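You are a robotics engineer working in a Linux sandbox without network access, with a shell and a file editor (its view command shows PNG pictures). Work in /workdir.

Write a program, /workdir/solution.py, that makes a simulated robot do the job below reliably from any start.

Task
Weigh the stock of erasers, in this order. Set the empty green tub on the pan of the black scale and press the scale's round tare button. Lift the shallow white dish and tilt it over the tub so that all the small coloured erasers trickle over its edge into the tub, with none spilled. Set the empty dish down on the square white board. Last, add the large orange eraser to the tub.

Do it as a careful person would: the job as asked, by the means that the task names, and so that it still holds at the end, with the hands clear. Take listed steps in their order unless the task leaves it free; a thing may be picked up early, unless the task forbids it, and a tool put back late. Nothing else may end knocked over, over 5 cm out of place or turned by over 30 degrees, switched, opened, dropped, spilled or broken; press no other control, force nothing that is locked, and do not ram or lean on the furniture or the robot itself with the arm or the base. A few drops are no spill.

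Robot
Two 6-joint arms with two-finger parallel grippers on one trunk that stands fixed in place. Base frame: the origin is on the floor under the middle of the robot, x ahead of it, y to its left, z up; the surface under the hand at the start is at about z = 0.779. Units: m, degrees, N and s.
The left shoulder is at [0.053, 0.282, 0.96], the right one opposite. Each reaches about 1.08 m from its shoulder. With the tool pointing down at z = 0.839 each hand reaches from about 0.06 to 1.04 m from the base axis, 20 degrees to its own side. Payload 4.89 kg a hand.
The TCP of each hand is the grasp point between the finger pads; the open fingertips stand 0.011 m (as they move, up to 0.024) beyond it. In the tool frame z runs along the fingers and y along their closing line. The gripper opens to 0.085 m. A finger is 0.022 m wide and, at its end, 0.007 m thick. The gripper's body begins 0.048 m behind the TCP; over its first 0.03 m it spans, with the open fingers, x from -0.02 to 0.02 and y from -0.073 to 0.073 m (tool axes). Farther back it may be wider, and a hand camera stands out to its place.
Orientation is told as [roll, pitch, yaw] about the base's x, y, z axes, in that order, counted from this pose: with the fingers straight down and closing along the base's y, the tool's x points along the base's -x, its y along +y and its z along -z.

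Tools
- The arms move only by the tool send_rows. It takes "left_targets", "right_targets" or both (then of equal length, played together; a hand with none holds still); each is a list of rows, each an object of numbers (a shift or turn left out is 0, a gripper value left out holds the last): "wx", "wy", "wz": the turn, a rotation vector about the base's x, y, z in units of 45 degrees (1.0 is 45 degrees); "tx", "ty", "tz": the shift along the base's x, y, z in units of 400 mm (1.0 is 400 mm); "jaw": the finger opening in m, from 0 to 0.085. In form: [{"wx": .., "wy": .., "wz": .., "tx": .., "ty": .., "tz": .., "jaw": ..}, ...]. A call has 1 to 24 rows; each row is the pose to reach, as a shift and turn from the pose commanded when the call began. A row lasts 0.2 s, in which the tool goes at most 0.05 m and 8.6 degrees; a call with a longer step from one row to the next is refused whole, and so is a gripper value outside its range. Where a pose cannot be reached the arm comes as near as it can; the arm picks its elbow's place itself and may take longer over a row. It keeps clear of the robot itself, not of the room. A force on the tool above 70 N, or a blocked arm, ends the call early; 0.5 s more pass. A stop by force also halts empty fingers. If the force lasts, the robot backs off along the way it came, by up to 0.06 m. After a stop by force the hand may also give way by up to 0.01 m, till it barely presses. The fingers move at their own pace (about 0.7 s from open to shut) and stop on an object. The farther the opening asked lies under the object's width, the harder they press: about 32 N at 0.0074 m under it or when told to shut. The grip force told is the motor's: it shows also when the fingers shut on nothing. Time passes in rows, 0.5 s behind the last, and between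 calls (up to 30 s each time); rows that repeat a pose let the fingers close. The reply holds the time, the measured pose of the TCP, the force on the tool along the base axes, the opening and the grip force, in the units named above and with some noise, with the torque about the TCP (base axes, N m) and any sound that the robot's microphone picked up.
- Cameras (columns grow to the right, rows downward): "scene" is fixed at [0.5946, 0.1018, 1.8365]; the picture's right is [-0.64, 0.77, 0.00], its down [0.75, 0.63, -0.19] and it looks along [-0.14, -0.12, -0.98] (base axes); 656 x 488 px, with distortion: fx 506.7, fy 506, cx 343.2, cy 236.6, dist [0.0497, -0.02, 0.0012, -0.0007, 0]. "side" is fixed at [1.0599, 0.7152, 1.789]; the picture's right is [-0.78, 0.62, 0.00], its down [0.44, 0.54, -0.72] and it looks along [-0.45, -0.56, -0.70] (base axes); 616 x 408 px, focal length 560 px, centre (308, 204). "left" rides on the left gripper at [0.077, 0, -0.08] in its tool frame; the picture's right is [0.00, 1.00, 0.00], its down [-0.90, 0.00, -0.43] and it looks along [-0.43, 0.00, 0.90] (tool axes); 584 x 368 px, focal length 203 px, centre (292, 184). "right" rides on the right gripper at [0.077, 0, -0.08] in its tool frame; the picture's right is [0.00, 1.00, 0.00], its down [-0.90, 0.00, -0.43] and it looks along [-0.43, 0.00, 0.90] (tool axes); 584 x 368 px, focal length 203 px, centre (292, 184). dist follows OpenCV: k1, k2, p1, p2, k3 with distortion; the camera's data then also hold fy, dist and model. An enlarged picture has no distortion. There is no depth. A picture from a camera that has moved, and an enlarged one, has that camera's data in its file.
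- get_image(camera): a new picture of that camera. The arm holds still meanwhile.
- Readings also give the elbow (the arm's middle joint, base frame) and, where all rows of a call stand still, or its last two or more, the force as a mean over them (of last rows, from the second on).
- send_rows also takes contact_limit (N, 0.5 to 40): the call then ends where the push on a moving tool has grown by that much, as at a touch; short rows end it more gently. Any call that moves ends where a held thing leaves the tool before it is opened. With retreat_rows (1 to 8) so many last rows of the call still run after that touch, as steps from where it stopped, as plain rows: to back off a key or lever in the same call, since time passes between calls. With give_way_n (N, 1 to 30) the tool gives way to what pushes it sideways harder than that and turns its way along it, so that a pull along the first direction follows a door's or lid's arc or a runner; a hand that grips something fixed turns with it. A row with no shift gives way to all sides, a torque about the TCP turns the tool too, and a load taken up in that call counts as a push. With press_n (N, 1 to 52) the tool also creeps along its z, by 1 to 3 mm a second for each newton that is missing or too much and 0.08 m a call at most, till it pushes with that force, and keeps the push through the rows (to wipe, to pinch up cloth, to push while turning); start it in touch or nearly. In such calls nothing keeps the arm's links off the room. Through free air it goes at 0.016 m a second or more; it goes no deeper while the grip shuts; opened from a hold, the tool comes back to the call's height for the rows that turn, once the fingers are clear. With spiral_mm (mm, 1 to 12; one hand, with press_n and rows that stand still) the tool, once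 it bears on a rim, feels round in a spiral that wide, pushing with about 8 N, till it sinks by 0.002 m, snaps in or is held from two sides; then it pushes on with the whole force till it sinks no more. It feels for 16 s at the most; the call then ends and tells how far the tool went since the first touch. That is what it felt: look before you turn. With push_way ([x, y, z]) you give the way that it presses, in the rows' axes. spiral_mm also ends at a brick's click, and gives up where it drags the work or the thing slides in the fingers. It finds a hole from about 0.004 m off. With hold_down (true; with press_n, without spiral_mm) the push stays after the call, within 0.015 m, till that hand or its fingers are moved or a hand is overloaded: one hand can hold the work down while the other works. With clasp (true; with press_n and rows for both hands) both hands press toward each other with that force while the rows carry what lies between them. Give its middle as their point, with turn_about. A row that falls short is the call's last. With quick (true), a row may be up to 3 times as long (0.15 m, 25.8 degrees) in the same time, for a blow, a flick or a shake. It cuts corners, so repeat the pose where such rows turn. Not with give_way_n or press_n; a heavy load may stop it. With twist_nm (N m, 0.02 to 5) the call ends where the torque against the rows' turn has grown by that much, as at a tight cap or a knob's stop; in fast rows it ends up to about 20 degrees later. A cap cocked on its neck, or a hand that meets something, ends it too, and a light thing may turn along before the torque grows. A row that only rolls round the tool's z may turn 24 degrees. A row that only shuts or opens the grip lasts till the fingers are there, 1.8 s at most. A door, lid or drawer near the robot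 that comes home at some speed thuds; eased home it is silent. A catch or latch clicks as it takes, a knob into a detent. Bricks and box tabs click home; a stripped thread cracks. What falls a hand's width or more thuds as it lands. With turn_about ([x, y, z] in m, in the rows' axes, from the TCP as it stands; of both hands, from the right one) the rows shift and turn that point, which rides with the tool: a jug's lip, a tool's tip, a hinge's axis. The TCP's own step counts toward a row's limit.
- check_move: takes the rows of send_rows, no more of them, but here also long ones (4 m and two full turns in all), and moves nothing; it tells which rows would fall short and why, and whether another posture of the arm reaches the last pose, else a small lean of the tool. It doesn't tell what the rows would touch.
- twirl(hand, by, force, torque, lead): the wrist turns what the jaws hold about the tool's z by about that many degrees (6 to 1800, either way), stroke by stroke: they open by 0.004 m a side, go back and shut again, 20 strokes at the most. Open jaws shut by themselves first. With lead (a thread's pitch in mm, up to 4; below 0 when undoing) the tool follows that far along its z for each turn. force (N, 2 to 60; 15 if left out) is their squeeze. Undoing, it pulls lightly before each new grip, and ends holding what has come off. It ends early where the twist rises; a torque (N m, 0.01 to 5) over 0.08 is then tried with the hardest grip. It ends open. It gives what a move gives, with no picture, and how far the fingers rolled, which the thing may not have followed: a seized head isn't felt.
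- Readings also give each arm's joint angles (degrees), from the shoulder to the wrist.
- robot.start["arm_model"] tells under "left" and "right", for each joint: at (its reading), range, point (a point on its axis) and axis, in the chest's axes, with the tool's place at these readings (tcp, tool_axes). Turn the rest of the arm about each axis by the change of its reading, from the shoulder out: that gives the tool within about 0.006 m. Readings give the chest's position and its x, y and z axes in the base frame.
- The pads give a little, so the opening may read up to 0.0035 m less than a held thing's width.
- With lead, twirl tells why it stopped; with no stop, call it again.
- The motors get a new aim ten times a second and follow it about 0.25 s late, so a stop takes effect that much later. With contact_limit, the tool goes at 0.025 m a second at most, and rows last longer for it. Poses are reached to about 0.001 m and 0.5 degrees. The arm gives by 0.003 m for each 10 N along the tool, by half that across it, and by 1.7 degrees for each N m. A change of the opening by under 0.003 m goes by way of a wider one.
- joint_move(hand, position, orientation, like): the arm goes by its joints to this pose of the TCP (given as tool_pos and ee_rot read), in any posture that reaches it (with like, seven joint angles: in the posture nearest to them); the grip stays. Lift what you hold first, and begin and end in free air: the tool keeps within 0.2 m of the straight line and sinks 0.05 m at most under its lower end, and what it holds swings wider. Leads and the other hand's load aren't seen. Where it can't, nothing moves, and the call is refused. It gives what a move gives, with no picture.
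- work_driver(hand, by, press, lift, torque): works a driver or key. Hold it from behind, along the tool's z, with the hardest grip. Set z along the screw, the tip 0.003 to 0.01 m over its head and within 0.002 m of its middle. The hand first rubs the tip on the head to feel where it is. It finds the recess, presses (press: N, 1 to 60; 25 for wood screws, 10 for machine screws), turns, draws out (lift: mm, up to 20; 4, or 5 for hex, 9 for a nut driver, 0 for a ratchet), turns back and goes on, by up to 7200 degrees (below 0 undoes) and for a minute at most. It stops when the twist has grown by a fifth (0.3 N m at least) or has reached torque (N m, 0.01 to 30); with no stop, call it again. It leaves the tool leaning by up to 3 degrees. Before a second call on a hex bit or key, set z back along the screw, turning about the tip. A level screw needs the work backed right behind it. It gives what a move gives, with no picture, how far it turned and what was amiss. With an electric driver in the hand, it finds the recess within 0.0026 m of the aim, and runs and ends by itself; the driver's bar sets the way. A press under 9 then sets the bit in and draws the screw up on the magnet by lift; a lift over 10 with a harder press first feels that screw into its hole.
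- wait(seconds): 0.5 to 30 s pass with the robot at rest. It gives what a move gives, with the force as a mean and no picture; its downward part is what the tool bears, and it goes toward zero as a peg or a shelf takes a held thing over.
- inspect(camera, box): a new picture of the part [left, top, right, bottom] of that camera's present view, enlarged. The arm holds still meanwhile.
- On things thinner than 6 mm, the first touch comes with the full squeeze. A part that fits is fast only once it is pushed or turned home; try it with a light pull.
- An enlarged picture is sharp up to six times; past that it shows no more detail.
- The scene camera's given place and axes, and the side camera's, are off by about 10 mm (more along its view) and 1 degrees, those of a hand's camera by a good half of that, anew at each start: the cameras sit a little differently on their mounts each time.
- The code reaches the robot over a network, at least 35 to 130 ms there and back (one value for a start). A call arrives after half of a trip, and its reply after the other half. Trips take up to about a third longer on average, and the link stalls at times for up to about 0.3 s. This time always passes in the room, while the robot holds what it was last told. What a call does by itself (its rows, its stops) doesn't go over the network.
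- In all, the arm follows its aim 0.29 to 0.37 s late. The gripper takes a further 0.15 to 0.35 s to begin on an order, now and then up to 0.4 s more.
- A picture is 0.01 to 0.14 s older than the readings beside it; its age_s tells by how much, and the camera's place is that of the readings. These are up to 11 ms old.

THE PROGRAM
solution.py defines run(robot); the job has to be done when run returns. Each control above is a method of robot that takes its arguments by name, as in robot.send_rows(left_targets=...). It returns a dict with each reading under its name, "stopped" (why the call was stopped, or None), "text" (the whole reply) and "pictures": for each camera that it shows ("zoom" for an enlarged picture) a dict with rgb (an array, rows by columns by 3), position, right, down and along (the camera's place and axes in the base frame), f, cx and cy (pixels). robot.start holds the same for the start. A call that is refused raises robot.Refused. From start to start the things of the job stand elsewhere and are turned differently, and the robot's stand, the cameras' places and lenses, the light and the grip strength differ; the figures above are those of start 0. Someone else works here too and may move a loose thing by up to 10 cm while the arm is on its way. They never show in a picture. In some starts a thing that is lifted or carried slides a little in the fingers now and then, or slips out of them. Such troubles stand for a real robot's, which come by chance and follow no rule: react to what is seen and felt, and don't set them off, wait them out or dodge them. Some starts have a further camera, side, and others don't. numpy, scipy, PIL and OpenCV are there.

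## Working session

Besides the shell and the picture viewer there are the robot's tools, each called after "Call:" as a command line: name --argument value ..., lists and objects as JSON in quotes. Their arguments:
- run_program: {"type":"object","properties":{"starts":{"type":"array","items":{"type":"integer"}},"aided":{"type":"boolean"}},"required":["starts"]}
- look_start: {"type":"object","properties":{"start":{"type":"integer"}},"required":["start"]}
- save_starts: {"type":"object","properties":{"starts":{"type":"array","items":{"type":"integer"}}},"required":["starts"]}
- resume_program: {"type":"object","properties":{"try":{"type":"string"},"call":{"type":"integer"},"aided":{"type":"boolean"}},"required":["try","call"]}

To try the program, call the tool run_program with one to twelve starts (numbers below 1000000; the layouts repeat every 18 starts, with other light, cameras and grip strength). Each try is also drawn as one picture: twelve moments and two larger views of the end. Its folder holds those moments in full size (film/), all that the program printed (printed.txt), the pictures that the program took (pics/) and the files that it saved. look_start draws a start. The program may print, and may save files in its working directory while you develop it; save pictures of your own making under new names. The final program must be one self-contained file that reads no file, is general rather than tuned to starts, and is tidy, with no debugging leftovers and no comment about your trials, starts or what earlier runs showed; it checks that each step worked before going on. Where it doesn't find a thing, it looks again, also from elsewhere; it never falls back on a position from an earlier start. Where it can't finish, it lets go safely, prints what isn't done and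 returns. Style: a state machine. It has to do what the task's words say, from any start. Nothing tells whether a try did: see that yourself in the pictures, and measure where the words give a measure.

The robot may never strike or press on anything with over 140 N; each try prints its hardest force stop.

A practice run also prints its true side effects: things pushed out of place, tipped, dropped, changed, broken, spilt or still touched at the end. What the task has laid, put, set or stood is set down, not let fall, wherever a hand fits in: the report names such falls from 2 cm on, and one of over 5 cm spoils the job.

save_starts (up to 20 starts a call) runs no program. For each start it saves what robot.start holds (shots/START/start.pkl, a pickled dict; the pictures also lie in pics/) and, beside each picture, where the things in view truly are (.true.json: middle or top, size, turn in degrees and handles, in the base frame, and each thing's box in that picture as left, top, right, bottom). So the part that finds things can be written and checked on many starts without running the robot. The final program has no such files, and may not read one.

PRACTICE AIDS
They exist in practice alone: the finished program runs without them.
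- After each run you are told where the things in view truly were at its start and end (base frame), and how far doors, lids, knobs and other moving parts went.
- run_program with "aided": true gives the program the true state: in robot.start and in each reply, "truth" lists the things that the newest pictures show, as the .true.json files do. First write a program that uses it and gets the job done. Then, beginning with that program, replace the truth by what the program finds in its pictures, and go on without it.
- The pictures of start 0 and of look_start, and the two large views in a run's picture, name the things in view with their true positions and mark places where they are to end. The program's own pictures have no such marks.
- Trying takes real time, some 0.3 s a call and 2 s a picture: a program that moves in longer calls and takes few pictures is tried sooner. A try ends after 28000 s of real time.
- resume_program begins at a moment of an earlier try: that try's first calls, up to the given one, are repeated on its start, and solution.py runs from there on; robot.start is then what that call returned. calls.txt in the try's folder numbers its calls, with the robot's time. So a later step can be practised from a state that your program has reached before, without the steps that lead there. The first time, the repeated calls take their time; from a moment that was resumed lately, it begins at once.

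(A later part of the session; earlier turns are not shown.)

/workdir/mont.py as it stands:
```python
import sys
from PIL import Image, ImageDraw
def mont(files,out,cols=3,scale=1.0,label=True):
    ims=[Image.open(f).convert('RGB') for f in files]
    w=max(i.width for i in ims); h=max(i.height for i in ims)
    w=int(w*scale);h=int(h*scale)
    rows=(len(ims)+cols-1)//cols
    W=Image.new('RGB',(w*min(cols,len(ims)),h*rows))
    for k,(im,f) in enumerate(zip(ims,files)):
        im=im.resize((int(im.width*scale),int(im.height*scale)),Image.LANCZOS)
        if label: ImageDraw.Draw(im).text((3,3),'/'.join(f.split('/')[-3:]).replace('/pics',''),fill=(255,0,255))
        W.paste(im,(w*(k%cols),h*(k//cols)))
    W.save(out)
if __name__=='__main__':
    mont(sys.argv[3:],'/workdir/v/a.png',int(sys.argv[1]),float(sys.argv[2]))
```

```bash
cd /workdir; python3 - <<'E'
import pickle
for s in range(18):
    st=pickle.load(open(f'shots/{s}/start.pkl','rb'))
    print(s,[(c,p['f'],p.get('model'),p['rgb'].shape[:2]) for c,p in st['pictures'].items()])
E
cat > proto.py <<'E'
import numpy as np, pickle, time
from scipy.spatial.transform import Rotation as Rot
R0=np.diag([-1.,1,-1]); UP=np.array([0,0,1.])
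np.set_printoptions(precision=4,suppress=True,linewidth=200)
def rv(v): return Rot.from_rotvec(v,degrees=True).as_matrix()
def rz(a): return rv([0,0,a])
def hd(a): return np.array([np.cos(np.radians(a)),np.sin(np.radians(a)),0])
def wrap(a,p=360): return (a+p/2)%p-p/2
def split(R):
    z=R[:,2]; ax=np.cross(-UP,z); s=np.linalg.norm(ax)
    t=ax/max(s,1e-9)*np.degrees(np.arctan2(s,-z[2])); Y=rv(-t)@R@R0
    return np.r_[t[:2],np.degrees(np.arctan2(Y[1,0],Y[0,0]))]
def join(o): return rv([o[0],o[1],0])@rz(o[2])@R0
def down(yaw,lean=0): return rz(yaw)@rv([0,lean,0])@R0
class B:
    def __init__(s,robot): s.r=robot; s.last=robot.start
    def pose(s,h='left'): return np.array(s.last[h+'_tool_pos']),Rot.from_euler('xyz',s.last[h+'_ee_rot'],degrees=True).as_matrix()@R0
    def play(s,poses,h='left',jaw=None,**k):
        for i in range(0,len(poses),24):
            p0,Ra=s.pose(h); rows=[]
            for p,R in poses[i:i+24]:
                t=(p-p0)/0.4; v=Rot.from_matrix(R@Ra.T).as_rotvec(degrees=True)/45
                r=dict(tx=t[0],ty=t[1],tz=t[2],wx=v[0],wy=v[1],wz=v[2])
                if jaw is not None: r['jaw']=jaw
                rows.append({a:float(b) for a,b in r.items()})
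            s.last=s.r.send_rows(**{h+'_targets':rows},**k)
            if s.last['stopped']: print('STOP',s.last['stopped']); break
        snd=[l for l in s.last['text'].split('\n') if 'sound' in l or 'heard' in l]
        print(f"t={s.last['clock']} err",s.pose(h)[0]-poses[-1][0],'F',s.last[h+'_force'],s.last[h+'_torque'],'w',s.last[h+'_grip_width'],s.last[h+'_grip_force'],snd)
        return s.last
    def go(s,p,R=None,h='left',step=0.04,turn=7,**k):
        p0,Ra=s.pose(h); p=np.array(p,float)
        if R is None: R=Ra
        a,b=split(Ra),split(R)
        n=int(max(np.ceil(np.linalg.norm(p-p0)/step),np.ceil(np.linalg.norm(b-a)/turn),1))
        return s.play([(p0+(p-p0)*f,join(a+(b-a)*f)) for f in np.arange(1,n+1)/n],h,**k)
    def jaw(s,w): return s.play([s.pose()]*2,jaw=w)
def proj(c,P):
    d=np.array(P)-c['position']; z=d@c['along']
    return c['cx']+c['f']*(d@c['right'])/z, c['cy']+c['f']*(d@c['down'])/z
def run(robot):
    b=B(robot); T={}
    def look(*cams):
        for c in cams:
            r=robot.get_image(camera=c)
            for t in r['truth']: T[t['name']]=t
        return r
    def show(r,*names):
        for t in r['truth']:
            if t['name'] in names: print('   ',t['name'],t['centre'],t.get('yaw'),t.get('tilt'),t.get('now'))
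    for t in robot.start['truth']: T[t['name']]=t
    ctr=lambda n: np.array(T[n].get('centre',T[n].get('top')))
    b.go([0.35,-0.55,1.2],down(0),h='right')
    # survey pictures
    for p,R in (([0.6,0.0,1.2],down(0,-10)),([0.6,0.1,1.02],down(0,0)),([0.6,0.1,1.02],down(70,0)),([0.6,0.1,1.02],down(-70,0)),([0.5,0.05,1.0],down(-90,0)@np.eye(3)),([0.62,0.1,1.0],down(0,-25)),([0.62,0.1,1.0],down(-80,35))):
        b.go(p,R); look('left')
    pan=ctr('kitchen scale pan'); btn=ctr('kitchen scale tare button')
    az=np.degrees(np.arctan2(pan[1]-0.42,pan[0]-0.06))+97; u=hd(az); v=np.cross(UP,u)
    # tub
    for it in range(3):
        tub=ctr('small parts tub'); ty=T['small parts tub']['yaw']
        rad=np.degrees(np.arctan2(tub[1]-0.42,tub[0]-0.06))
        opts=[(abs(wrap(ty+k*90-rad,180)),k) for k in (0,1)]
        k=min(opts)[1]; yaw=rad+wrap(ty+k*90-rad,180); half=0.0415 if k==0 else 0.0565
        side=hd(yaw+90)
        R=down(yaw,-20); g=tub+side*half; g[2]=0.84-0.006
        b.go(g+[0,0,0.07],R,jaw=0.045); r=look('left'); show(r,'small parts tub')
        if np.linalg.norm(ctr('small parts tub')-tub)<0.003: break
    b.go(g,R,step=0.02); b.jaw(0); print(b.last['text'])
    b.go(g+[0,0,0.05],R,step=0.015); r=look('left'); show(r,'small parts tub')
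    goal=az-90 if LONG_ACROSS else az
    d=wrap(goal-ty,180); R2=rz(d)@R; g2=pan+rz(d)@(side*half); g2[2]=g[2]-0.007
    b.go(g2+[0,0,0.057],R2,step=0.025); r=look('left'); show(r,'small parts tub')
    b.go(g2+[0,0,0.006],R2,step=0.015)
    b.go(g2-[0,0,0.008],R2,step=0.0015,contact_limit=3); print(b.last['text'],b.pose()[0]-g2)
    b.jaw(0.03); b.go(b.pose()[0]+[0,0,0.08],step=0.02)
    r=look('left'); show(r,'small parts tub')
    R=down(0)
    b.go(btn+[0,0,0.11],R,jaw=0.0); r=look('left')
    b.go([btn[0],btn[1],0.781+0.024+0.008],R,step=0.025)
    b.go([btn[0],btn[1],0.781+0.024-0.008],R,step=0.0015,contact_limit=5); print(b.last['text'],b.pose()[0])
    b.go(btn+[0,0,0.11],R,step=0.025); r=look('left')
    # dish
    A=55
    for it in range(3):
        dish=ctr('eraser dish'); dy=90+wrap(T['eraser dish']['yaw']-90,180); du=hd(dy)
        R=down(dy-180,A); g=dish-du*0.025; g[2]=0.76+0.019
        b.go(g+[0,0,0.12]-du*0.03,R,jaw=0.085)
        b.go(g+[0,0,0.035]-du*0.03,R,step=0.025); r=look('left'); show(r,'eraser dish')
        if np.linalg.norm(ctr('eraser dish')-dish)<0.003: break
    b.go(g+[0,0,0.025],R,step=0.02)
    b.go(g,R,step=0.005,contact_limit=4); b.jaw(0.06); print(b.last['text']); r=look('left'); show(r,'eraser dish')
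    b.go(g+[0,0,0.085],R,step=0.015); r=look('left'); show(r,'eraser dish')
    tub=ctr('small parts tub'); rim=0.833
    def pour(th):
        D=rv(v*th); 
        lip=tub-u*LIPBACK; lip[2]=rim+np.interp(th,[0,40,70,100],[0.035,0.025,0.008,-0.005])
        return lip+D@(-u*0.075-UP*0.001),D@down(az-180,A)
    b.go(*pour(0),step=0.025); r=look('left'); show(r,'eraser dish')
    th=0
    for nx in (60,90,105,115,125,135):
        b.play([pour(t) for t in np.linspace(th,nx,int((nx-th)/(5 if nx<=60 else 2.5))+1)[1:]]); th=nx
        print('tilt',th); r=look('left','scene'); show(r,'eraser dish','small block eraser','small parts tub')
    b.play([pour(t) for t in np.linspace(135,0,21)[1:]]); r=look('left'); show(r,'eraser dish','small block eraser','small parts tub')
    board=ctr('square work board'); spot=board+[0,-0.085,0]
    a2=0; R=down(a2-90,A)
    g=spot-hd(a2+90)*0.025; g[2]=0.785+0.019
    a2=20; R=down(a2-180+40,A); g=spot-hd(a2+40)*0.025; g[2]=0.785+0.019
    b.go(g+[0,0,0.08],R,step=0.025); r=look('left'); show(r,'eraser dish')
    b.go(g+[0,0,0.006],R,step=0.015); b.go(g-[0,0,0.008],R,step=0.0015,contact_limit=3); print(b.pose()[0]-g)
    b.jaw(0.085); b.go(b.pose()[0]+[0,0,0.05],step=0.02); r=look('left'); show(r,'eraser dish')
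    b.go(b.pose()[0]+[0,0,0.1])
    b.go([0.7,0.15,1.0],down(0,-15)); r=look('left')
    for it in range(3):
        e=ctr('eraser'); ey=T['eraser']['yaw']; rad=np.degrees(np.arctan2(e[1]-0.42,e[0]-0.06))
        k=0 if abs(wrap(ey-rad,180))<45 else 1
        yaw=rad+wrap(ey+90*k-rad,180); R=down(yaw,-20); g=e.copy(); g[2]=0.76+(0.0285 if k==0 else 0.023)
        g-=hd(yaw)*0.004
        b.go(g+[0,0,0.08],R,jaw=0.045 if k==0 else 0.085); r=look('left'); show(r,'eraser')
        if np.linalg.norm(ctr('eraser')-e)<0.003: break
    b.go(g+[0,0,0.015],R,step=0.02); b.go(g,R,step=0.005,contact_limit=4); b.jaw(0.0); 
    b.go(g+[0,0,0.09],R,step=0.02); r=look('left'); show(r,'eraser')
    tub=ctr('small parts tub'); d=wrap(T['small parts tub']['yaw']-ey,180); R=rz(d)@R
    g2=tub+rz(d)@(g-e); g2[2]=g[2]+0.021
    b.go(g2+[0,0,0.07],R,step=0.025); r=look('left'); show(r,'eraser')
    b.go(g2+[0,0,0.03],R,step=0.015); b.go(g2,R,step=0.002,contact_limit=3); print(b.pose()[0]-g2)
    b.jaw(b.last['left_grip_width']+0.012); b.go(b.pose()[0]+[0,0,0.12],step=0.02); r=look('left'); show(r,'eraser')
    b.go([0.6,0.18,1.0],down(0),jaw=0.085); look('left')
LONG_ACROSS=True; LIPBACK=0.02
E
cp proto.py solution.py
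```

```text
0 [('scene', 506.7, 'radial', (488, 656)), ('right', 202.9, None, (368, 584)), ('left', 202.9, None, (368, 584)), ('side', 560.5, None, (408, 616))]
1 [('scene', 527.6, 'radial', (488, 656)), ('right', 202.9, None, (368, 584)), ('left', 202.9, None, (368, 584)), ('side', 410.0, None, (408, 616))]
2 [('scene', 467.2, 'radial', (488, 656)), ('right', 202.9, None, (368, 584)), ('left', 202.9, None, (368, 584)), ('side', 556.6, None, (408, 616))]
3 [('scene', 672.9, 'radial', (488, 656)), ('right', 202.9, None, (368, 584)), ('left', 202.9, None, (368, 584)), ('side', 560.5, None, (408, 616))]
4 [('scene', 513.2, 'radial', (488, 656)), ('right', 202.9, None, (368, 584)), ('left', 202.9, None, (368, 584)), ('side', 471.4, None, (408, 616))]
5 [('scene', 555.5, 'radial', (488, 656)), ('right', 202.9, None, (368, 584)), ('left', 202.9, None, (368, 584)), ('side', 409.1, None, (408, 616))]
6 [('scene', 523.4, 'radial', (488, 656)), ('right', 202.9, None, (368, 584)), ('left', 202.9, None, (368, 584)), ('side', 423.4, None, (408, 616))]
7 [('scene', 516.6, 'radial', (488, 656)), ('right', 202.9, None, (368, 584)), ('left', 202.9, None, (368, 584)), ('side', 449.0, None, (408, 616))]
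8 [('scene', 547.3, 'radial', (488, 656)), ('right', 202.9, None, (368, 584)), ('left', 202.9, None, (368, 584)), ('side', 373.8, None, (408, 616))]
9 [('scene', 499.5, 'radial', (488, 656)), ('right', 202.9, None, (368, 584)), ('left', 202.9, None, (368, 584)), ('side', 560.5, None, (408, 616))]
10 [('scene', 551.8, 'radial', (488, 656)), ('right', 202.9, None, (368, 584)), ('left', 202.9, None, (368, 584)), ('side', 384.0, None, (408, 616))]
11 [('scene', 478.2, 'radial', (488, 656)), ('right', 202.9, None, (368, 584)), ('left', 202.9, None, (368, 584)), ('side', 560.5, None, (408, 616))]
12 [('scene', 645.9, 'radial', (488, 656)), ('right', 202.9, None, (368, 584)), ('left', 202.9, None, (368, 584)), ('side', 408.0, None, (408, 616))]
13 [('scene', 589.6, 'radial', (488, 656)), ('right', 202.9, None, (368, 584)), ('left', 202.9, None, (368, 584)), ('side', 387.7, None, (408, 616))]
14 [('scene', 616.1, 'radial', (488, 656)), ('right', 202.9, None, (368, 584)), ('left', 202.9, None, (368, 584)), ('side', 414.4, None, (408, 616))]
15 [('scene', 516.6, 'radial', (488, 656)), ('right', 202.9, None, (368, 584)), ('left', 202.9, None, (368, 584)), ('side', 390.1, None, (408, 616))]
16 [('scene', 528.2, 'radial', (488, 656)), ('right', 202.9, None, (368, 584)), ('left', 202.9, None, (368, 584)), ('side', 446.2, None, (408, 616))]
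17 [('scene', 488.3, 'radial', (488, 656)), ('right', 202.9, None, (368, 584)), ('left', 202.9, None, (368, 584)), ('side', 394.2, None, (408, 616))]
```

Call:
run_program --starts '[3]' --aided true

```text
start 3: the program ran to its end; ended at 118 s after 93 calls; force stops 0; side effects: none; picture: runs/003_start3/film.png
truly, at the start (base frame, m): small parts tub middle [0.605, -0.194, 0.812], turned 0.0 degrees; kitchen scale pan top [0.658, 0.18, 0.778], turned -90.0 degrees; kitchen scale tare button middle [0.554, 0.125, 0.779], slid to -0.0 (shut 0.0, open 0.002); eraser dish middle [0.42, 0.18, 0.77], turned -90.0 degrees; small block eraser middle [0.408, 0.2, 0.768], turned -90.0 degrees; small block eraser middle [0.408, 0.16, 0.768], turned -90.0 degrees; small block eraser middle [0.434, 0.2, 0.768], turned -90.0 degrees; small block eraser middle [0.434, 0.16, 0.768], turned -90.0 degrees; square work board middle [0.611, -0.101, 0.782], turned -89.0 degrees; eraser middle [0.808, 0.222, 0.766], turned -13.0 degrees; kitchen scale middle [0.64, 0.18, 0.769], turned -90.0 degrees; electric pencil sharpener middle [0.423, 0.391, 0.84], turned -96.0 degrees; unsharpened pencil middle [0.569, 0.032, 0.789], turned -176.0 degrees; unsharpened pencil middle [0.571, 0.012, 0.789], turned -177.0 degrees; unsharpened pencil middle [0.575, 0.003, 0.789], turned -177.0 degrees; small barrel plug middle [0.414, 0.337, 0.781], turned -6.0 degrees
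truly, at the end (base frame, m): small parts tub middle [0.659, 0.178, 0.805], turned -15.0 degrees; kitchen scale pan top [0.658, 0.18, 0.778], turned -90.0 degrees; kitchen scale tare button middle [0.554, 0.125, 0.779], slid to -0.0 (shut 0.0, open 0.002); eraser dish middle [0.611, -0.183, 0.795], turned -120.0 degrees; small block eraser middle [0.665, 0.18, 0.796], turned -154.0 degrees; small block eraser middle [0.675, 0.2, 0.797], turned -1.0 degrees; small block eraser middle [0.681, 0.173, 0.786], turned -123.0 degrees; small block eraser middle [0.697, 0.193, 0.797], turned -26.0 degrees; square work board middle [0.611, -0.101, 0.782], turned -89.0 degrees; eraser middle [0.644, 0.192, 0.801], turned -24.0 degrees; kitchen scale middle [0.64, 0.18, 0.769], turned -90.0 degrees; unsharpened pencil middle [0.569, 0.032, 0.789], turned -176.0 degrees; unsharpened pencil middle [0.571, 0.012, 0.789], turned -177.0 degrees; unsharpened pencil middle [0.575, 0.003, 0.789], turned -177.0 degrees; unsharpened pencil middle [0.574, -0.006, 0.789], turned -177.0 degrees; unsharpened pencil middle [0.574, -0.014, 0.789], turned -177.0 degrees
truly, parts that move: kitchen scale tare button slides from 0 (shut) to 2 (open) mm: -0 at the start, -0 to 1.5 on the way, -0 at the end; clamp lever turns from -3 (shut) to 75 (open) degrees: -0.5 at the start, -0.5 to -0.5 on the way, -0.5 at the end
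675, 0.2, 0.797] 2.0 58 None
    small block eraser [0.68, 0.173, 0.786] -124.0 0 None
    small block eraser [0.697, 0.193, 0.797] -26.0 112 None
t=86.8 err [0.0028 0.0079 0.0002] F [-1.0, -0.4, 0.8] [-0.02, 0.02, -0.01] w 0.0748 20.3 []
    eraser dish [0.616, -0.175, 0.876] -120.0 0 None
t=88.6 err [-0.0012 -0.0008  0.0007] F [0.1, 0.3, -0.3] [0.0, 0.0, 0.0] w 0.0748 19.1 []
STOP stopped in row 8 (left hand): the force on the tool changed by as much as was asked; the commanded pose now lies on the row's line, as far along as the tool got
t=90.8 err [-0.0012 -0.0006  0.0073] F [-0.4, -0.3, 1.0] [-0.03, 0.0, -0.02] w 0.0748 20.0 []
[-0.0012 -0.0006 -0.0007]
t=92.2 err [-0.0002  0.0005  0.    ] F [-0.1, 0.4, 0.8] [0.01, -0.03, -0.01] w 0.0853 0.0 []
t=93.5 err [-0.0006  0.0005 -0.0028] F [-0.3, 0.1, 0.4] [-0.03, 0.02, -0.01] w 0.0853 0.1 []
    eraser dish [0.611, -0.183, 0.795] -120.0 0 None
t=94.7 err [-0.0011  0.0032 -0.0669] F [1.0, 0.4, -0.1] [0.01, -0.02, -0.03] w 0.0853 0.0 []
t=99.2 err [ 0.0019 -0.0007  0.0035] F [0.2, -1.0, -0.5] [-0.01, -0.02, -0.01] w 0.0853 0.0 []
t=101.2 err [-0.0001  0.0007 -0.0025] F [-0.6, -0.6, -0.4] [-0.02, -0.01, -0.01] w 0.0453 0.1 []
    eraser [0.808, 0.222, 0.766] -13.0 0 None
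t=102.8 err [-0.0009 -0.0017  0.0035] F [0.0, 0.3, 0.0] [0.02, -0.01, -0.03] w 0.0453 0.0 []
t=104.3 err [-0.0004  0.0004 -0.0013] F [-1.1, 0.1, -0.2] [-0.01, 0.01, 0.01] w 0.0453 0.1 []
t=106.0 err [0.     0.     0.0001] F [-0.2, -0.1, 0.6] [0.01, -0.02, 0.04] w 0.022 19.7 []
t=107.7 err [ 0.0005 -0.0005  0.0002] F [-0.6, -0.8, -0.4] [-0.03, -0.01, -0.01] w 0.022 19.3 []
    eraser [0.809, 0.221, 0.857] -13.0 1 None
t=109.9 err [ 0.0009 -0.0016 -0.001 ] F [0.4, 0.0, 1.0] [0.0, 0.04, 0.01] w 0.022 19.3 []
    eraser [0.66, 0.176, 0.857] -15.0 1 None
t=111.3 err [-0.0012  0.0009 -0.001 ] F [0.5, -0.6, -0.4] [-0.03, -0.03, 0.0] w 0.022 20.2 []
STOP stopped in row 4 (left hand): the force on the tool changed by as much as was asked; the commanded pose now lies on the row's line, as far along as the tool got
t=112.6 err [-0.001   0.001   0.0276] F [0.4, 0.3, 0.6] [-0.05, -0.03, -0.01] w 0.022 19.6 []
[-0.001   0.001   0.0276]
t=114.1 err [-0.0001  0.001   0.0002] F [-0.3, -0.2, 0.6] [-0.04, 0.02, -0.02] w 0.034 0.1 []
t=116.0 err [-0.0006  0.0017 -0.0009] F [-0.4, -0.3, 0.4] [0.0, -0.03, -0.03] w 0.034 0.1 []
    eraser [0.644, 0.192, 0.801] -24.0 26 None
t=117.7 err [-0.0006 -0.0022  0.0005] F [-0.1, -0.4, -0.1] [0.0, 0.01, 0.02] w 0.0853 0.0 []
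```

```bash
cd /workdir/runs/003_start3; grep -v -E "^(right|chest|left_elbow|left_ee|left joints|left_joint|clock|left_t|left_f|left_grip)" printed.txt | cut -c1-170 | head -110
```

```text
t=2.7 err [ 0.0001  0.0023 -0.0023] F [0.0, -1.0, 0.2] [0.02, -0.03, 0.0] w 0.0855 0.1 []
t=4.6 err [-0.0045  0.0023  0.0013] F [-0.5, -0.9, -0.6] [0.0, 0.01, 0.0] w 0.0853 0.0 []
t=6.6 err [ 0.0058 -0.0029 -0.0016] F [0.7, 0.2, -0.4] [0.0, 0.01, 0.02] w 0.0853 0.1 []
t=9.3 err [-0.0018  0.0007  0.0009] F [-0.2, 0.2, 0.0] [0.0, -0.03, 0.0] w 0.0853 0.2 []
t=14.1 err [ 0.0009  0.0007 -0.0023] F [0.8, 0.0, 0.1] [0.0, -0.04, -0.05] w 0.0853 0.1 []
t=15.5 err [-0.0003 -0.0028  0.0022] F [-0.7, -0.2, -0.8] [0.04, 0.0, -0.01] w 0.0853 0.0 []
t=19.1 err [-0.0004  0.001  -0.0007] F [-0.7, 0.2, 0.6] [-0.02, -0.01, 0.0] w 0.0853 0.1 []
t=22.6 err [0.0008 0.0005 0.    ] F [-0.1, -0.3, 0.1] [0.04, 0.0, -0.03] w 0.0853 0.1 []
t=25.0 err [-0.0017  0.0009  0.0021] F [-1.2, 0.7, 0.6] [0.03, 0.01, 0.02] w 0.0449 0.1 []
    small parts tub [0.659, -0.178, 0.812] 1.0 0 None
t=26.2 err [ 0.0004 -0.0013 -0.0002] F [-0.7, 0.3, 1.7] [-0.01, 0.0, 0.0] w 0.0449 0.1 []
    small parts tub [0.659, -0.178, 0.812] 1.0 0 None
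t=27.7 err [ 0.0005  0.0003 -0.0019] F [0.4, -0.2, 0.4] [-0.01, -0.03, -0.02] w 0.0449 0.0 []
t=29.4 err [-0.0003  0.0001  0.0017] F [-1.8, 0.1, 3.7] [0.04, 0.55, 0.0] w 0.0051 17.3 []
left_mean force: [-0.51, -0.13, 2.9]
t=30.9 err [ 0.0007  0.     -0.0008] F [-0.2, -0.2, 0.0] [0.01, -0.06, 0.0] w 0.0026 15.7 []
    small parts tub [0.664, -0.178, 0.857] 1.0 7 None
t=34.5 err [-0.0003  0.0013 -0.0021] F [-0.3, -1.0, -0.9] [-0.03, 0.0, 0.03] w 0.0026 15.2 []
    small parts tub [0.661, 0.18, 0.857] -15.0 6 None
t=36.0 err [-0.0007 -0.0001  0.0008] F [0.7, -1.4, 0.4] [-0.04, 0.16, 0.0] w 0.0029 15.3 []
STOP stopped in row 4 (left hand): the force on the tool changed by as much as was asked; the commanded pose now lies on the row's line, as far along as the tool got
t=37.5 err [-0.0003  0.0003  0.0144] F [0.2, 0.3, 1.9] [-0.02, 0.21, 0.05] w 0.0029 15.6 []
stopped in row 4 (left hand): the force on the tool changed by as much as was asked; the commanded pose now lies on the row's line, as far along as the tool got [-0.0003 
t=39.1 err [ 0.0001  0.     -0.001 ] F [0.0, 0.2, -0.7] [0.03, -0.04, 0.03] w 0.0299 0.1 []
t=40.6 err [-0.0005 -0.001  -0.0003] F [-1.1, 0.7, 0.7] [0.01, 0.02, -0.03] w 0.0299 0.0 []
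    small parts tub [0.659, 0.18, 0.805] -15.0 0 None
t=44.6 err [-0.001   0.0008  0.0014] F [-1.1, -0.1, -0.1] [0.03, 0.04, 0.0] w 0.0 16.1 []
t=46.2 err [ 0.0016 -0.0008  0.0001] F [-0.1, 0.0, 0.3] [0.01, 0.03, -0.03] w 0.0 16.1 []
STOP stopped in row 11 (left hand): the force on the tool changed by as much as was asked; the commanded pose now lies on the row's line, as far along as the tool got
t=48.9 err [ 0.0013 -0.0003  0.0058] F [-0.3, -0.4, 2.5] [0.02, 0.01, 0.0] w 0.0 10.2 ['heard: click']
heard: click
stopped in row 11 (left hand): the force on the tool changed by as much as was asked; the commanded pose now lies on the row's line, as far along as the tool got [0.5553 
t=50.3 err [-0.0014 -0.0012 -0.0008] F [0.1, 0.5, 0.1] [0.01, 0.01, 0.0] w 0.0 16.3 []
t=54.3 err [0.0015 0.0013 0.001 ] F [-0.2, 0.3, 0.7] [0.01, 0.0, -0.02] w 0.0851 0.1 []
t=55.8 err [-0.0003  0.0013  0.0005] F [0.1, 0.7, -1.0] [0.01, 0.0, -0.03] w 0.0851 0.0 []
    eraser dish [0.42, 0.18, 0.77] -90.0 0 None
t=57.0 err [0.0013 0.0001 0.0002] F [-0.4, -0.3, 0.6] [0.0, -0.01, 0.0] w 0.0851 0.1 []
t=58.9 err [-0.0022 -0.0026 -0.0008] F [0.9, 0.8, -0.3] [-0.01, 0.0, 0.0] w 0.0851 0.0 []
t=60.5 err [ 0.0001 -0.0001  0.0002] F [-0.8, -0.4, 0.6] [-0.01, -0.02, -0.01] w 0.0748 19.8 []
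left_mean force: [0.18, -0.14, 0.42]
    eraser dish [0.418, 0.181, 0.77] -90.0 0 None
t=62.5 err [-0.0005  0.0006 -0.0022] F [-0.1, 0.4, -0.6] [0.01, 0.03, 0.0] w 0.0748 20.1 []
    eraser dish [0.419, 0.184, 0.854] -90.0 0 None
t=65.2 err [0.0005 0.0012 0.0015] F [0.2, 0.6, -0.9] [-0.02, 0.05, 0.01] w 0.0748 19.3 []
    eraser dish [0.643, 0.117, 0.86] -105.0 0 None
t=68.4 err [-0.0002 -0.0013  0.0006] F [0.7, -0.1, -0.7] [-0.04, 0.02, -0.01] w 0.0748 20.3 []
tilt 60
    small parts tub [0.659, 0.18, 0.805] -15.0 0 None
    eraser dish [0.646, 0.13, 0.883] -105.0 60 None
    small block eraser [0.638, 0.147, 0.854] -105.0 60 None
    small block eraser [0.633, 0.133, 0.88] -105.0 60 None
    small block eraser [0.663, 0.14, 0.854] -105.0 60 None
    small block eraser [0.659, 0.126, 0.88] -105.0 60 None
t=71.7 err [ 0.0005 -0.0002 -0.    ] F [0.3, -0.1, 0.1] [0.02, -0.01, 0.0] w 0.0748 19.6 []
tilt 90
    small parts tub [0.659, 0.179, 0.805] -15.0 0 None
    eraser dish [0.652, 0.151, 0.879] 172.0 90 None
    small block eraser [0.64, 0.153, 0.847] 172.0 90 None
    small block eraser [0.639, 0.153, 0.877] 172.0 90 None
    small block eraser [0.665, 0.147, 0.847] 172.0 90 None
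    small block eraser [0.665, 0.147, 0.877] 173.0 90 None
t=73.7 err [ 0.0006 -0.0004  0.0006] F [0.1, -0.9, 0.4] [-0.02, -0.01, 0.01] w 0.0748 19.6 []
tilt 105
    small parts tub [0.659, 0.179, 0.805] -15.0 0 None
    eraser dish [0.655, 0.163, 0.876] 75.0 105 None
    small block eraser [0.666, 0.181, 0.796] -157.0 62 None
    small block eraser [0.675, 0.201, 0.797] 3.0 58 None
    small block eraser [0.681, 0.174, 0.786] -123.0 0 None
    small block eraser [0.697, 0.195, 0.798] -25.0 112 None
t=75.4 err [-0.0015  0.0015 -0.0002] F [-0.3, -0.2, -0.9] [0.0, -0.01, 0.0] w 0.0748 20.1 []
tilt 115
    small parts tub [0.659, 0.179, 0.805] -15.0 0 None
    eraser dish [0.655, 0.173, 0.874] 75.0 115 None
    small block eraser [0.666, 0.181, 0.796] -157.0 62 None
    small block eraser [0.675, 0.201, 0.797] 3.0 58 None
    small block eraser [0.681, 0.174, 0.786] -123.0 0 None
    small block eraser [0.697, 0.195, 0.798] -25.0 112 None
t=77.0 err [ 0.001  -0.0007 -0.0009] F [-0.1, -0.1, 0.2] [0.01, 0.0, 0.03] w 0.0748 20.2 []
tilt 125
    small parts tub [0.659, 0.179, 0.805] -15.0 0 None
    eraser dish [0.66, 0.178, 0.87] 75.0 125 None
    small block eraser [0.666, 0.181, 0.796] -157.0 62 None
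    small block eraser [0.675, 0.201, 0.797] 3.0 58 None
    small block eraser [0.681, 0.174, 0.786] -123.0 0 None
    small block eraser [0.697, 0.195, 0.798] -25.0 112 None
t=78.7 err [0.0002 0.0007 0.0005] F [0.0, -0.4, -0.4] [-0.01, -0.02, -0.01] w 0.0748 19.5 []
tilt 135
    small parts tub [0.659, 0.179, 0.805] -15.0 0 None
    eraser dish [0.661, 0.187, 0.867] 76.0 135 None
    small block eraser [0.666, 0.181, 0.796] -157.0 62 None
    small block eraser [0.675, 0.201, 0.797] 3.0 58 None
    small block eraser [0.681, 0.174, 0.786] -123.0 0 None
    small block eraser [0.697, 0.195, 0.798] -25.0 112 None
t=83.5 err [-0.0007  0.0005 -0.0017] F [-0.3, -0.4, -0.4] [-0.03, 0.0, -0.01] w 0.0748 19.8 []
    small parts tub [0.659, 0.178, 0.805] -15.0 0 None
    eraser dish [0.641, 0.116, 0.857] -105.0 0 None
    small block eraser [0.665, 0.18, 0.796] -157.0 62 None
    small block eraser [0.675, 0.2, 0.797] 2.0 58 None
    small block eraser [0.68, 0.173, 0.786] -124.0 0 None
    small block eraser [0.697, 0.193, 0.797] -26.0 112 None
t=86.8 err [0.0028 0.0079 0.0002] F [-1.0, -0.4, 0.8] [-0.02, 0.02, -0.01] w 0.0748 20.3 []
    eraser dish [0.616, -0.175, 0.876] -120.0 0 None
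t=88.6 err [-0.0012 -0.0008  0.0007] F [0.1, 0.3, -0.3] [0.0, 0.0, 0.0] w 0.0748 19.1 []
STOP stopped in row 8 (left hand): the force on the tool changed by as much as was asked; the commanded pose now lies on the row's line, as far along as the tool got
t=90.8 err [-0.0012 -0.0006  0.0073] F [-0.4, -0.3, 1.0] [-0.03, 0.0, -0.02] w 0.0748 20.0 []
[-0.0012 -0.0006 -0.0007]
t=92.2 err [-0.0002  0.0005  0.    ] F [-0.1, 0.4, 0.8] [0.01, -0.03, -0.01] w 0.0853 0.0 []
t=93.5 err [-0.0006  0.0005 -0.0028] F [-0.3, 0.1, 0.4] [-0.03, 0.02, -0.01] w 0.0853 0.1 []
    eraser dish [0.611, -0.183, 0.795] -120.0 0 None
t=94.7 err [-0.0011  0.0032 -0.0669] F [1.0, 0.4, -0.1] [0.01, -0.02, -0.03] w 0.0853 0.0 []
```

View /workdir/runs/003_start3/film.png

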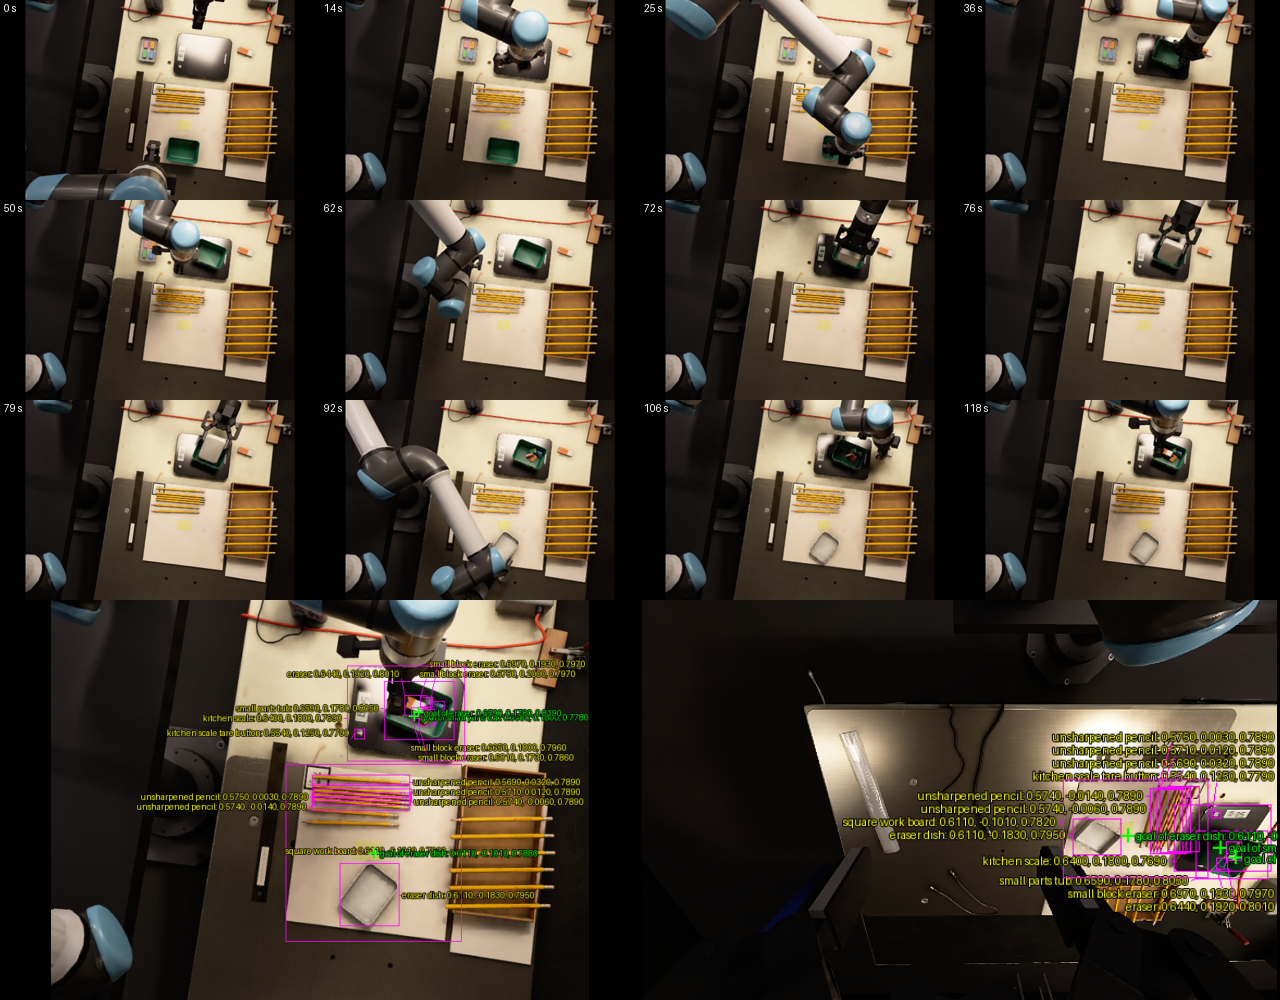

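```bash
cd /workdir; ls runs/003_start3/pics/*_left.png | xargs -n1 basename | tr '\n' ' '; python3 mont.py 4 0.8 $(ls runs/003_start3/pics/*_left.png | tail -n +9)
```

```text
000_left.png 003_left.png 006_left.png 008_left.png 011_left.png 013_left.png 015_left.png 018_left.png 021_left.png 023_left.png 028_left.png 030_left.png 036_left.png 039_left.png 044_left.png 048_left.png 052_left.png 055_left.png 057_left.png 060_left.png 063_left.png 066_left.png 069_left.png 072_left.png 075_left.png 078_left.png 081_left.png 087_left.png 091_left.png 093_left.png 099_left.png 101_left.png 107_left.png 109_left.png 
```

View /workdir/v/a.png

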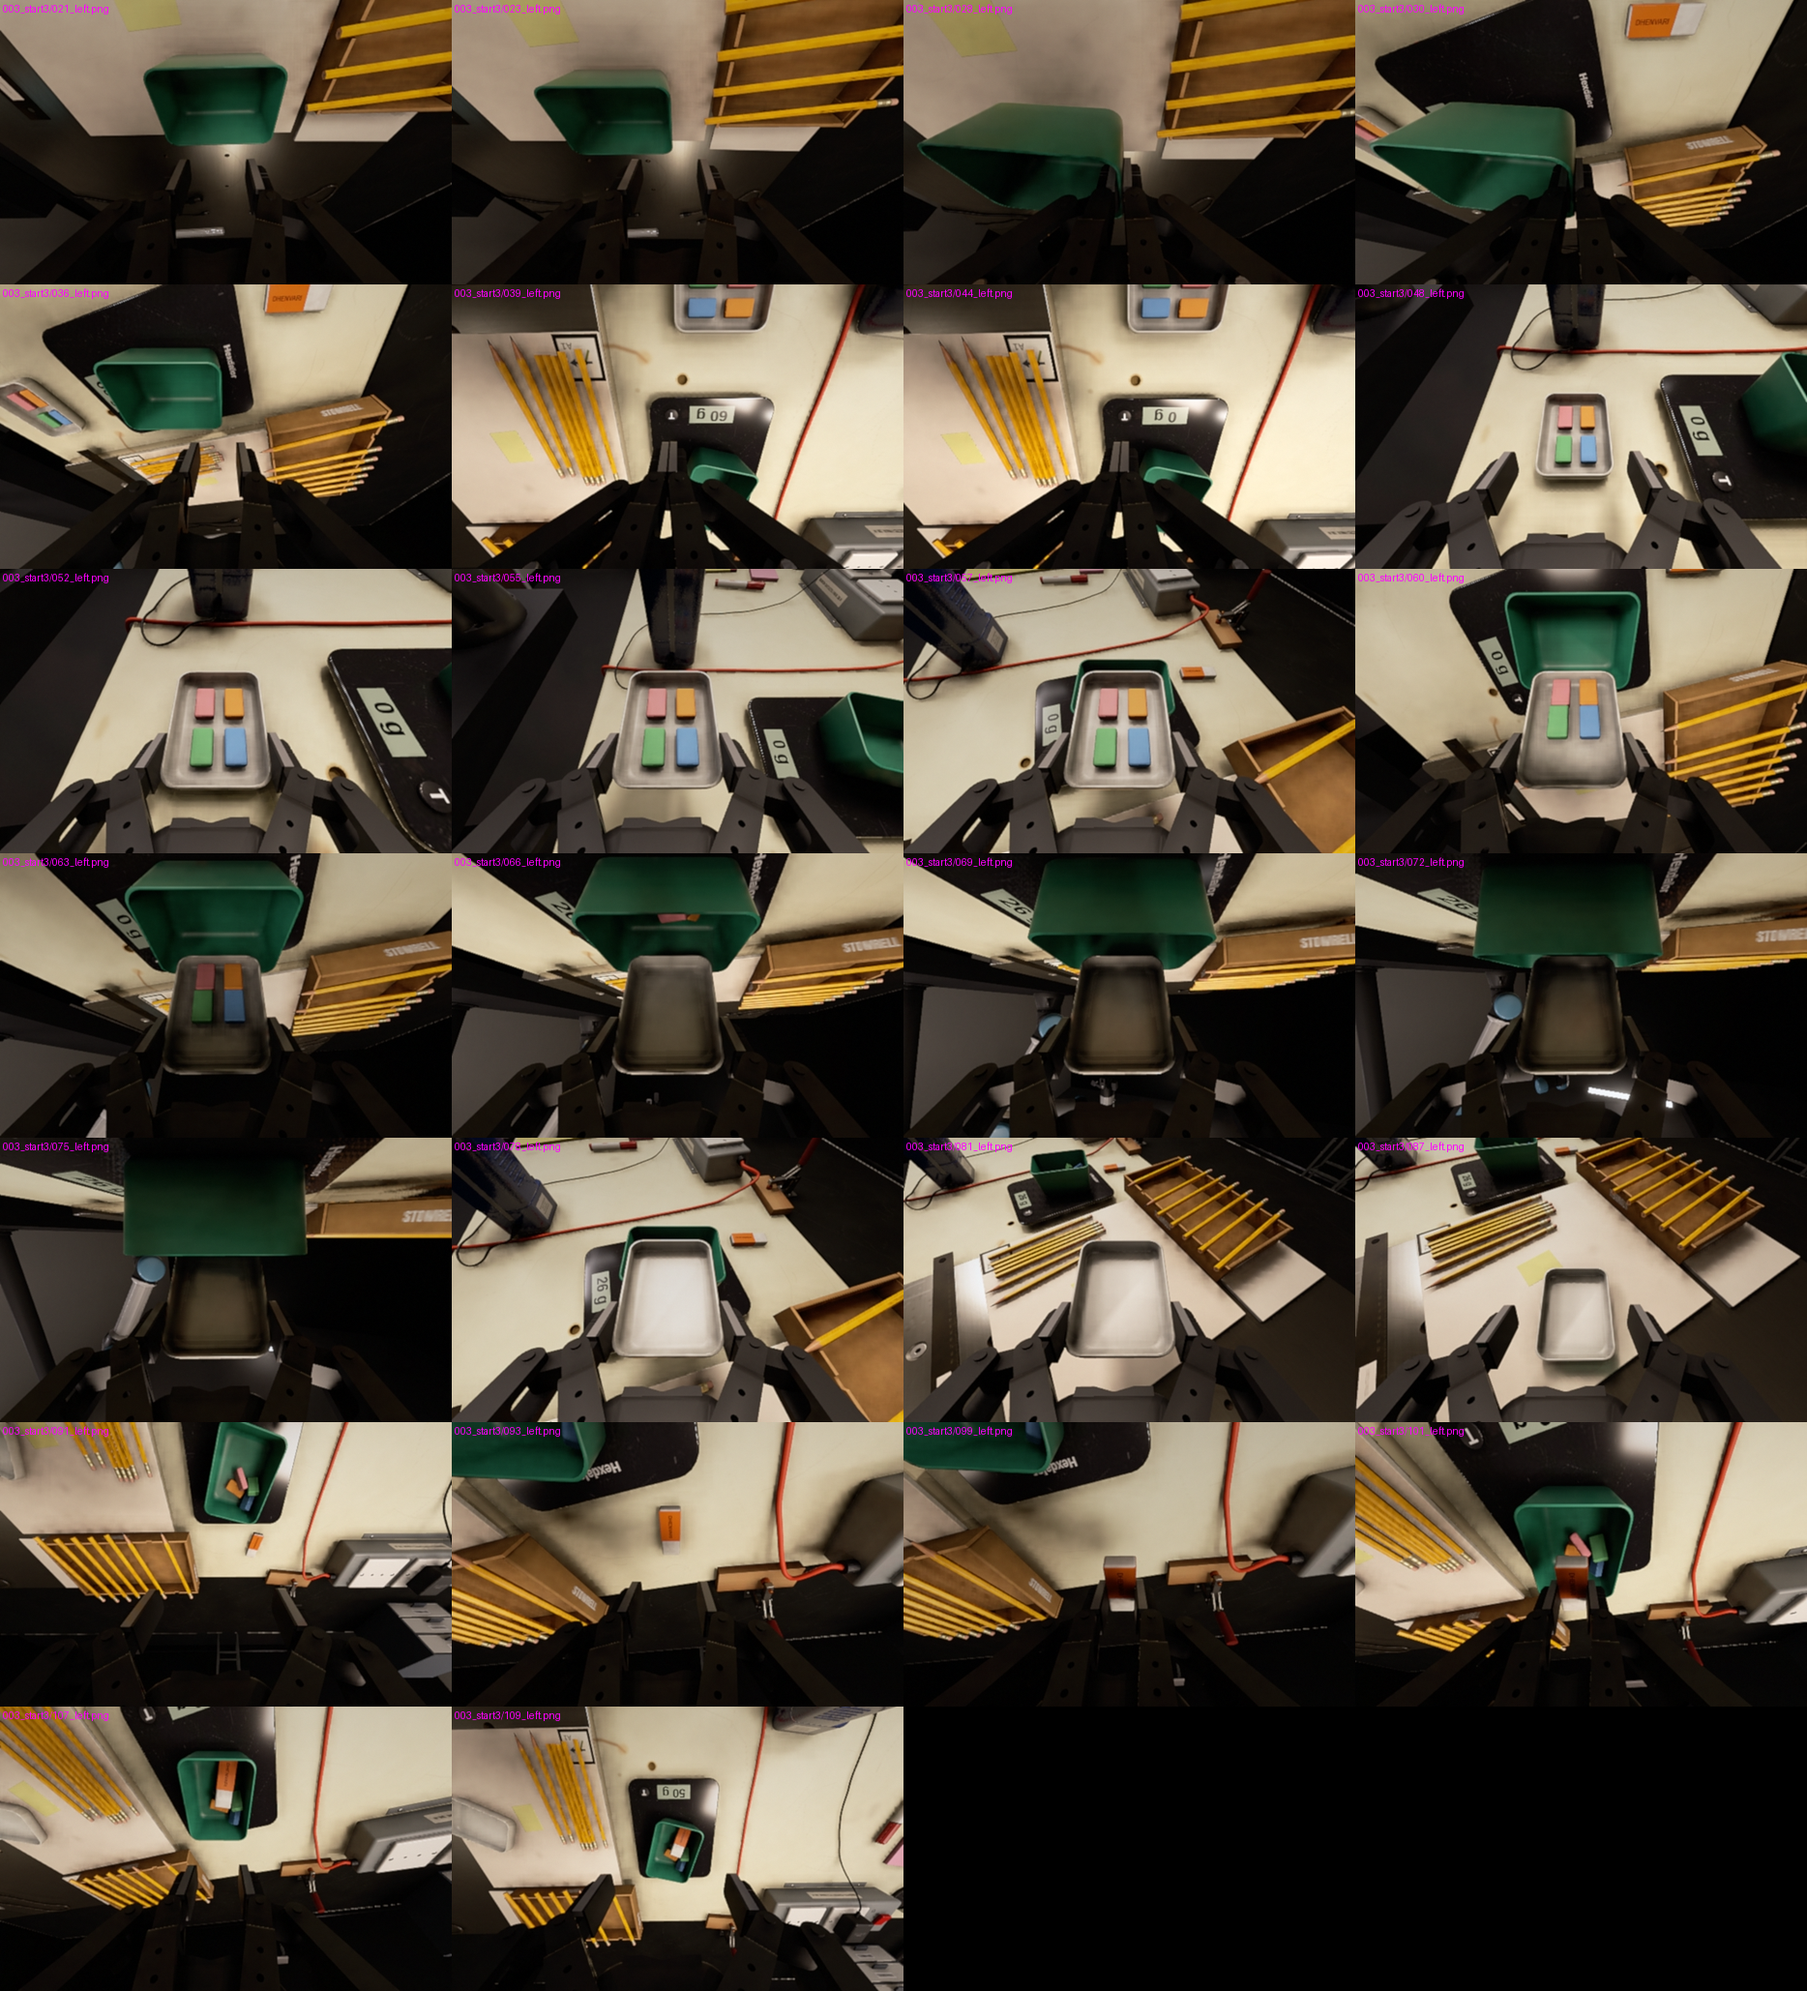

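```bash
cd /workdir; python3 - <<'E'
s=open('proto.py').read()
s=s.replace("""        snd=[l for l in s.last['text'].split('\\n') if 'sound' in l or 'heard' in l]
        print(f"t={s.last['clock']} err",s.pose(h)[0]-poses[-1][0],'F',s.last[h+'_force'],s.last[h+'_torque'],'w',s.last[h+'_grip_width'],s.last[h+'_grip_force'],snd)""",
"""        snd=[l for l in s.last['text'].split('\\n') if 'sound' in l or 'heard' in l]
        e=s.pose(h)[0]-poses[-1][0]
        print(f"t={s.last['clock']}",'ERR' if np.abs(e).max()>0.005 else '',np.round(e*1000),'w',s.last[h+'_grip_width'],s.last[h+'_grip_force'],snd or '')""")
s=s.replace("print(b.last['text']); ","").replace("; print(b.last['text'])","").replace("print(b.last['text'],","print(")
s=s.replace("""            for t in r['truth']: T[t['name']]=t
        return r""","""            for t in r['truth']: T[t['name']]=t
            LOG.append(dict(tag=tag[0],cam=c,pic=r['pictures'][c],truth=r['truth'],last={k:v for k,v in b.last.items() if k not in('pictures','truth','text','arm_model')}))
        return r""")
s=s.replace("b=B(robot); T={}","b=B(robot); T={}; tag=['survey']")
s=s.replace("""            if t['name'] in names: print('   ',t['name'],t['centre'],t.get('yaw'),t.get('tilt'),t.get('now'))""",
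"""            if t['name'] in names: p,R=b.pose(); print('   ',tag[0],t['name'],t['centre'],t.get('yaw'),t.get('tilt'),'inhand',np.round((np.array(t['centre'])-p)@R*1000))""")
s=s.replace("def run(robot):","LOG=[]\ndef run(robot):\n    try: job(robot)\n    finally: pickle.dump(LOG,open('log.pkl','wb'))\ndef job(robot):")
s=s.replace("    # tub\n","    tag[0]='tub'\n").replace("    # dish\n","    tag[0]='dish'\n")
s=s.replace("R=down(yaw,-20); g=tub+side*half;","R=rv(hd(yaw)*-5.5)@down(yaw,-25); g=tub+side*half;")
s=s.replace("    b.go(g,R,step=0.02); b.jaw(0)","    tag[0]='tubheld'; b.go(g,R,step=0.02); b.jaw(0)")
s=s.replace("b.go(g+[0,0,0.05],R,step=0.015); r=look","b.go(g+[0,0,0.03],R,step=0.015); r=look").replace("g2+[0,0,0.057]","g2+[0,0,0.037]")
s=s.replace("    b.jaw(0.03);","    tag[0]='tubset'; b.jaw(0.03);").replace("    R=down(0)\n    b.go(btn","    tag[0]='tare'; R=down(0)\n    b.go(btn")
s=s.replace("    b.go(g+[0,0,0.025],R,step=0.02)","    tag[0]='dishheld'; b.go(g+[0,0,0.025],R,step=0.02)")
s=s.replace("lip[2]=rim+np.interp(th,[0,40,70,100],[0.035,0.025,0.008,-0.005])","lip[2]=rim+0.008+max(0,0.02*np.cos(np.radians(th)))")
s=s.replace("for nx in (60,90,105,115,125,135):","tag[0]='pour'\n    for nx in (60,90,120):").replace("r=look('left','scene')","r=look('left')").replace("np.linspace(135,0,21)","np.linspace(120,0,19)")
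s=s.replace("a2=20; R=down(a2-180+40,A); g=spot-hd(a2+40)*0.025;","tag[0]='dishset'; R=down(-135,A)@np.eye(3); R=down(25-180,A); g=spot-hd(25)*0.025;")
s=s.replace("    b.go([0.7,0.15,1.0]","    tag[0]='eraser'; b.go([0.7,0.15,1.0]").replace("    b.go(g+[0,0,0.015],R,step=0.02);","    tag[0]='eraserheld'; b.go(g+[0,0,0.015],R,step=0.02);")
s=s.replace("d=wrap(T['small parts tub']['yaw']-ey,180)","d=wrap(T['small parts tub']['yaw']+(90 if k==0 else 0)-ey,180)")
s=s.replace("    b.jaw(b.last['left_grip_width']+0.012)","    tag[0]='end'; b.jaw(b.last['left_grip_width']+0.012)")
s=s.replace("LONG_ACROSS=True; LIPBACK=0.02","LONG_ACROSS=False; LIPBACK=0.028")
s=s.replace("b.go([0.35,-0.55,1.2],down(0),h='right')","b.go([0.35,-0.55,1.2],down(0),h='right'); b.go([0.3,-0.7,1.2],down(0),h='right'); look('scene')")
open('proto.py','w').write(s)
E
cp proto.py solution.py
```

```text
(no output)
```

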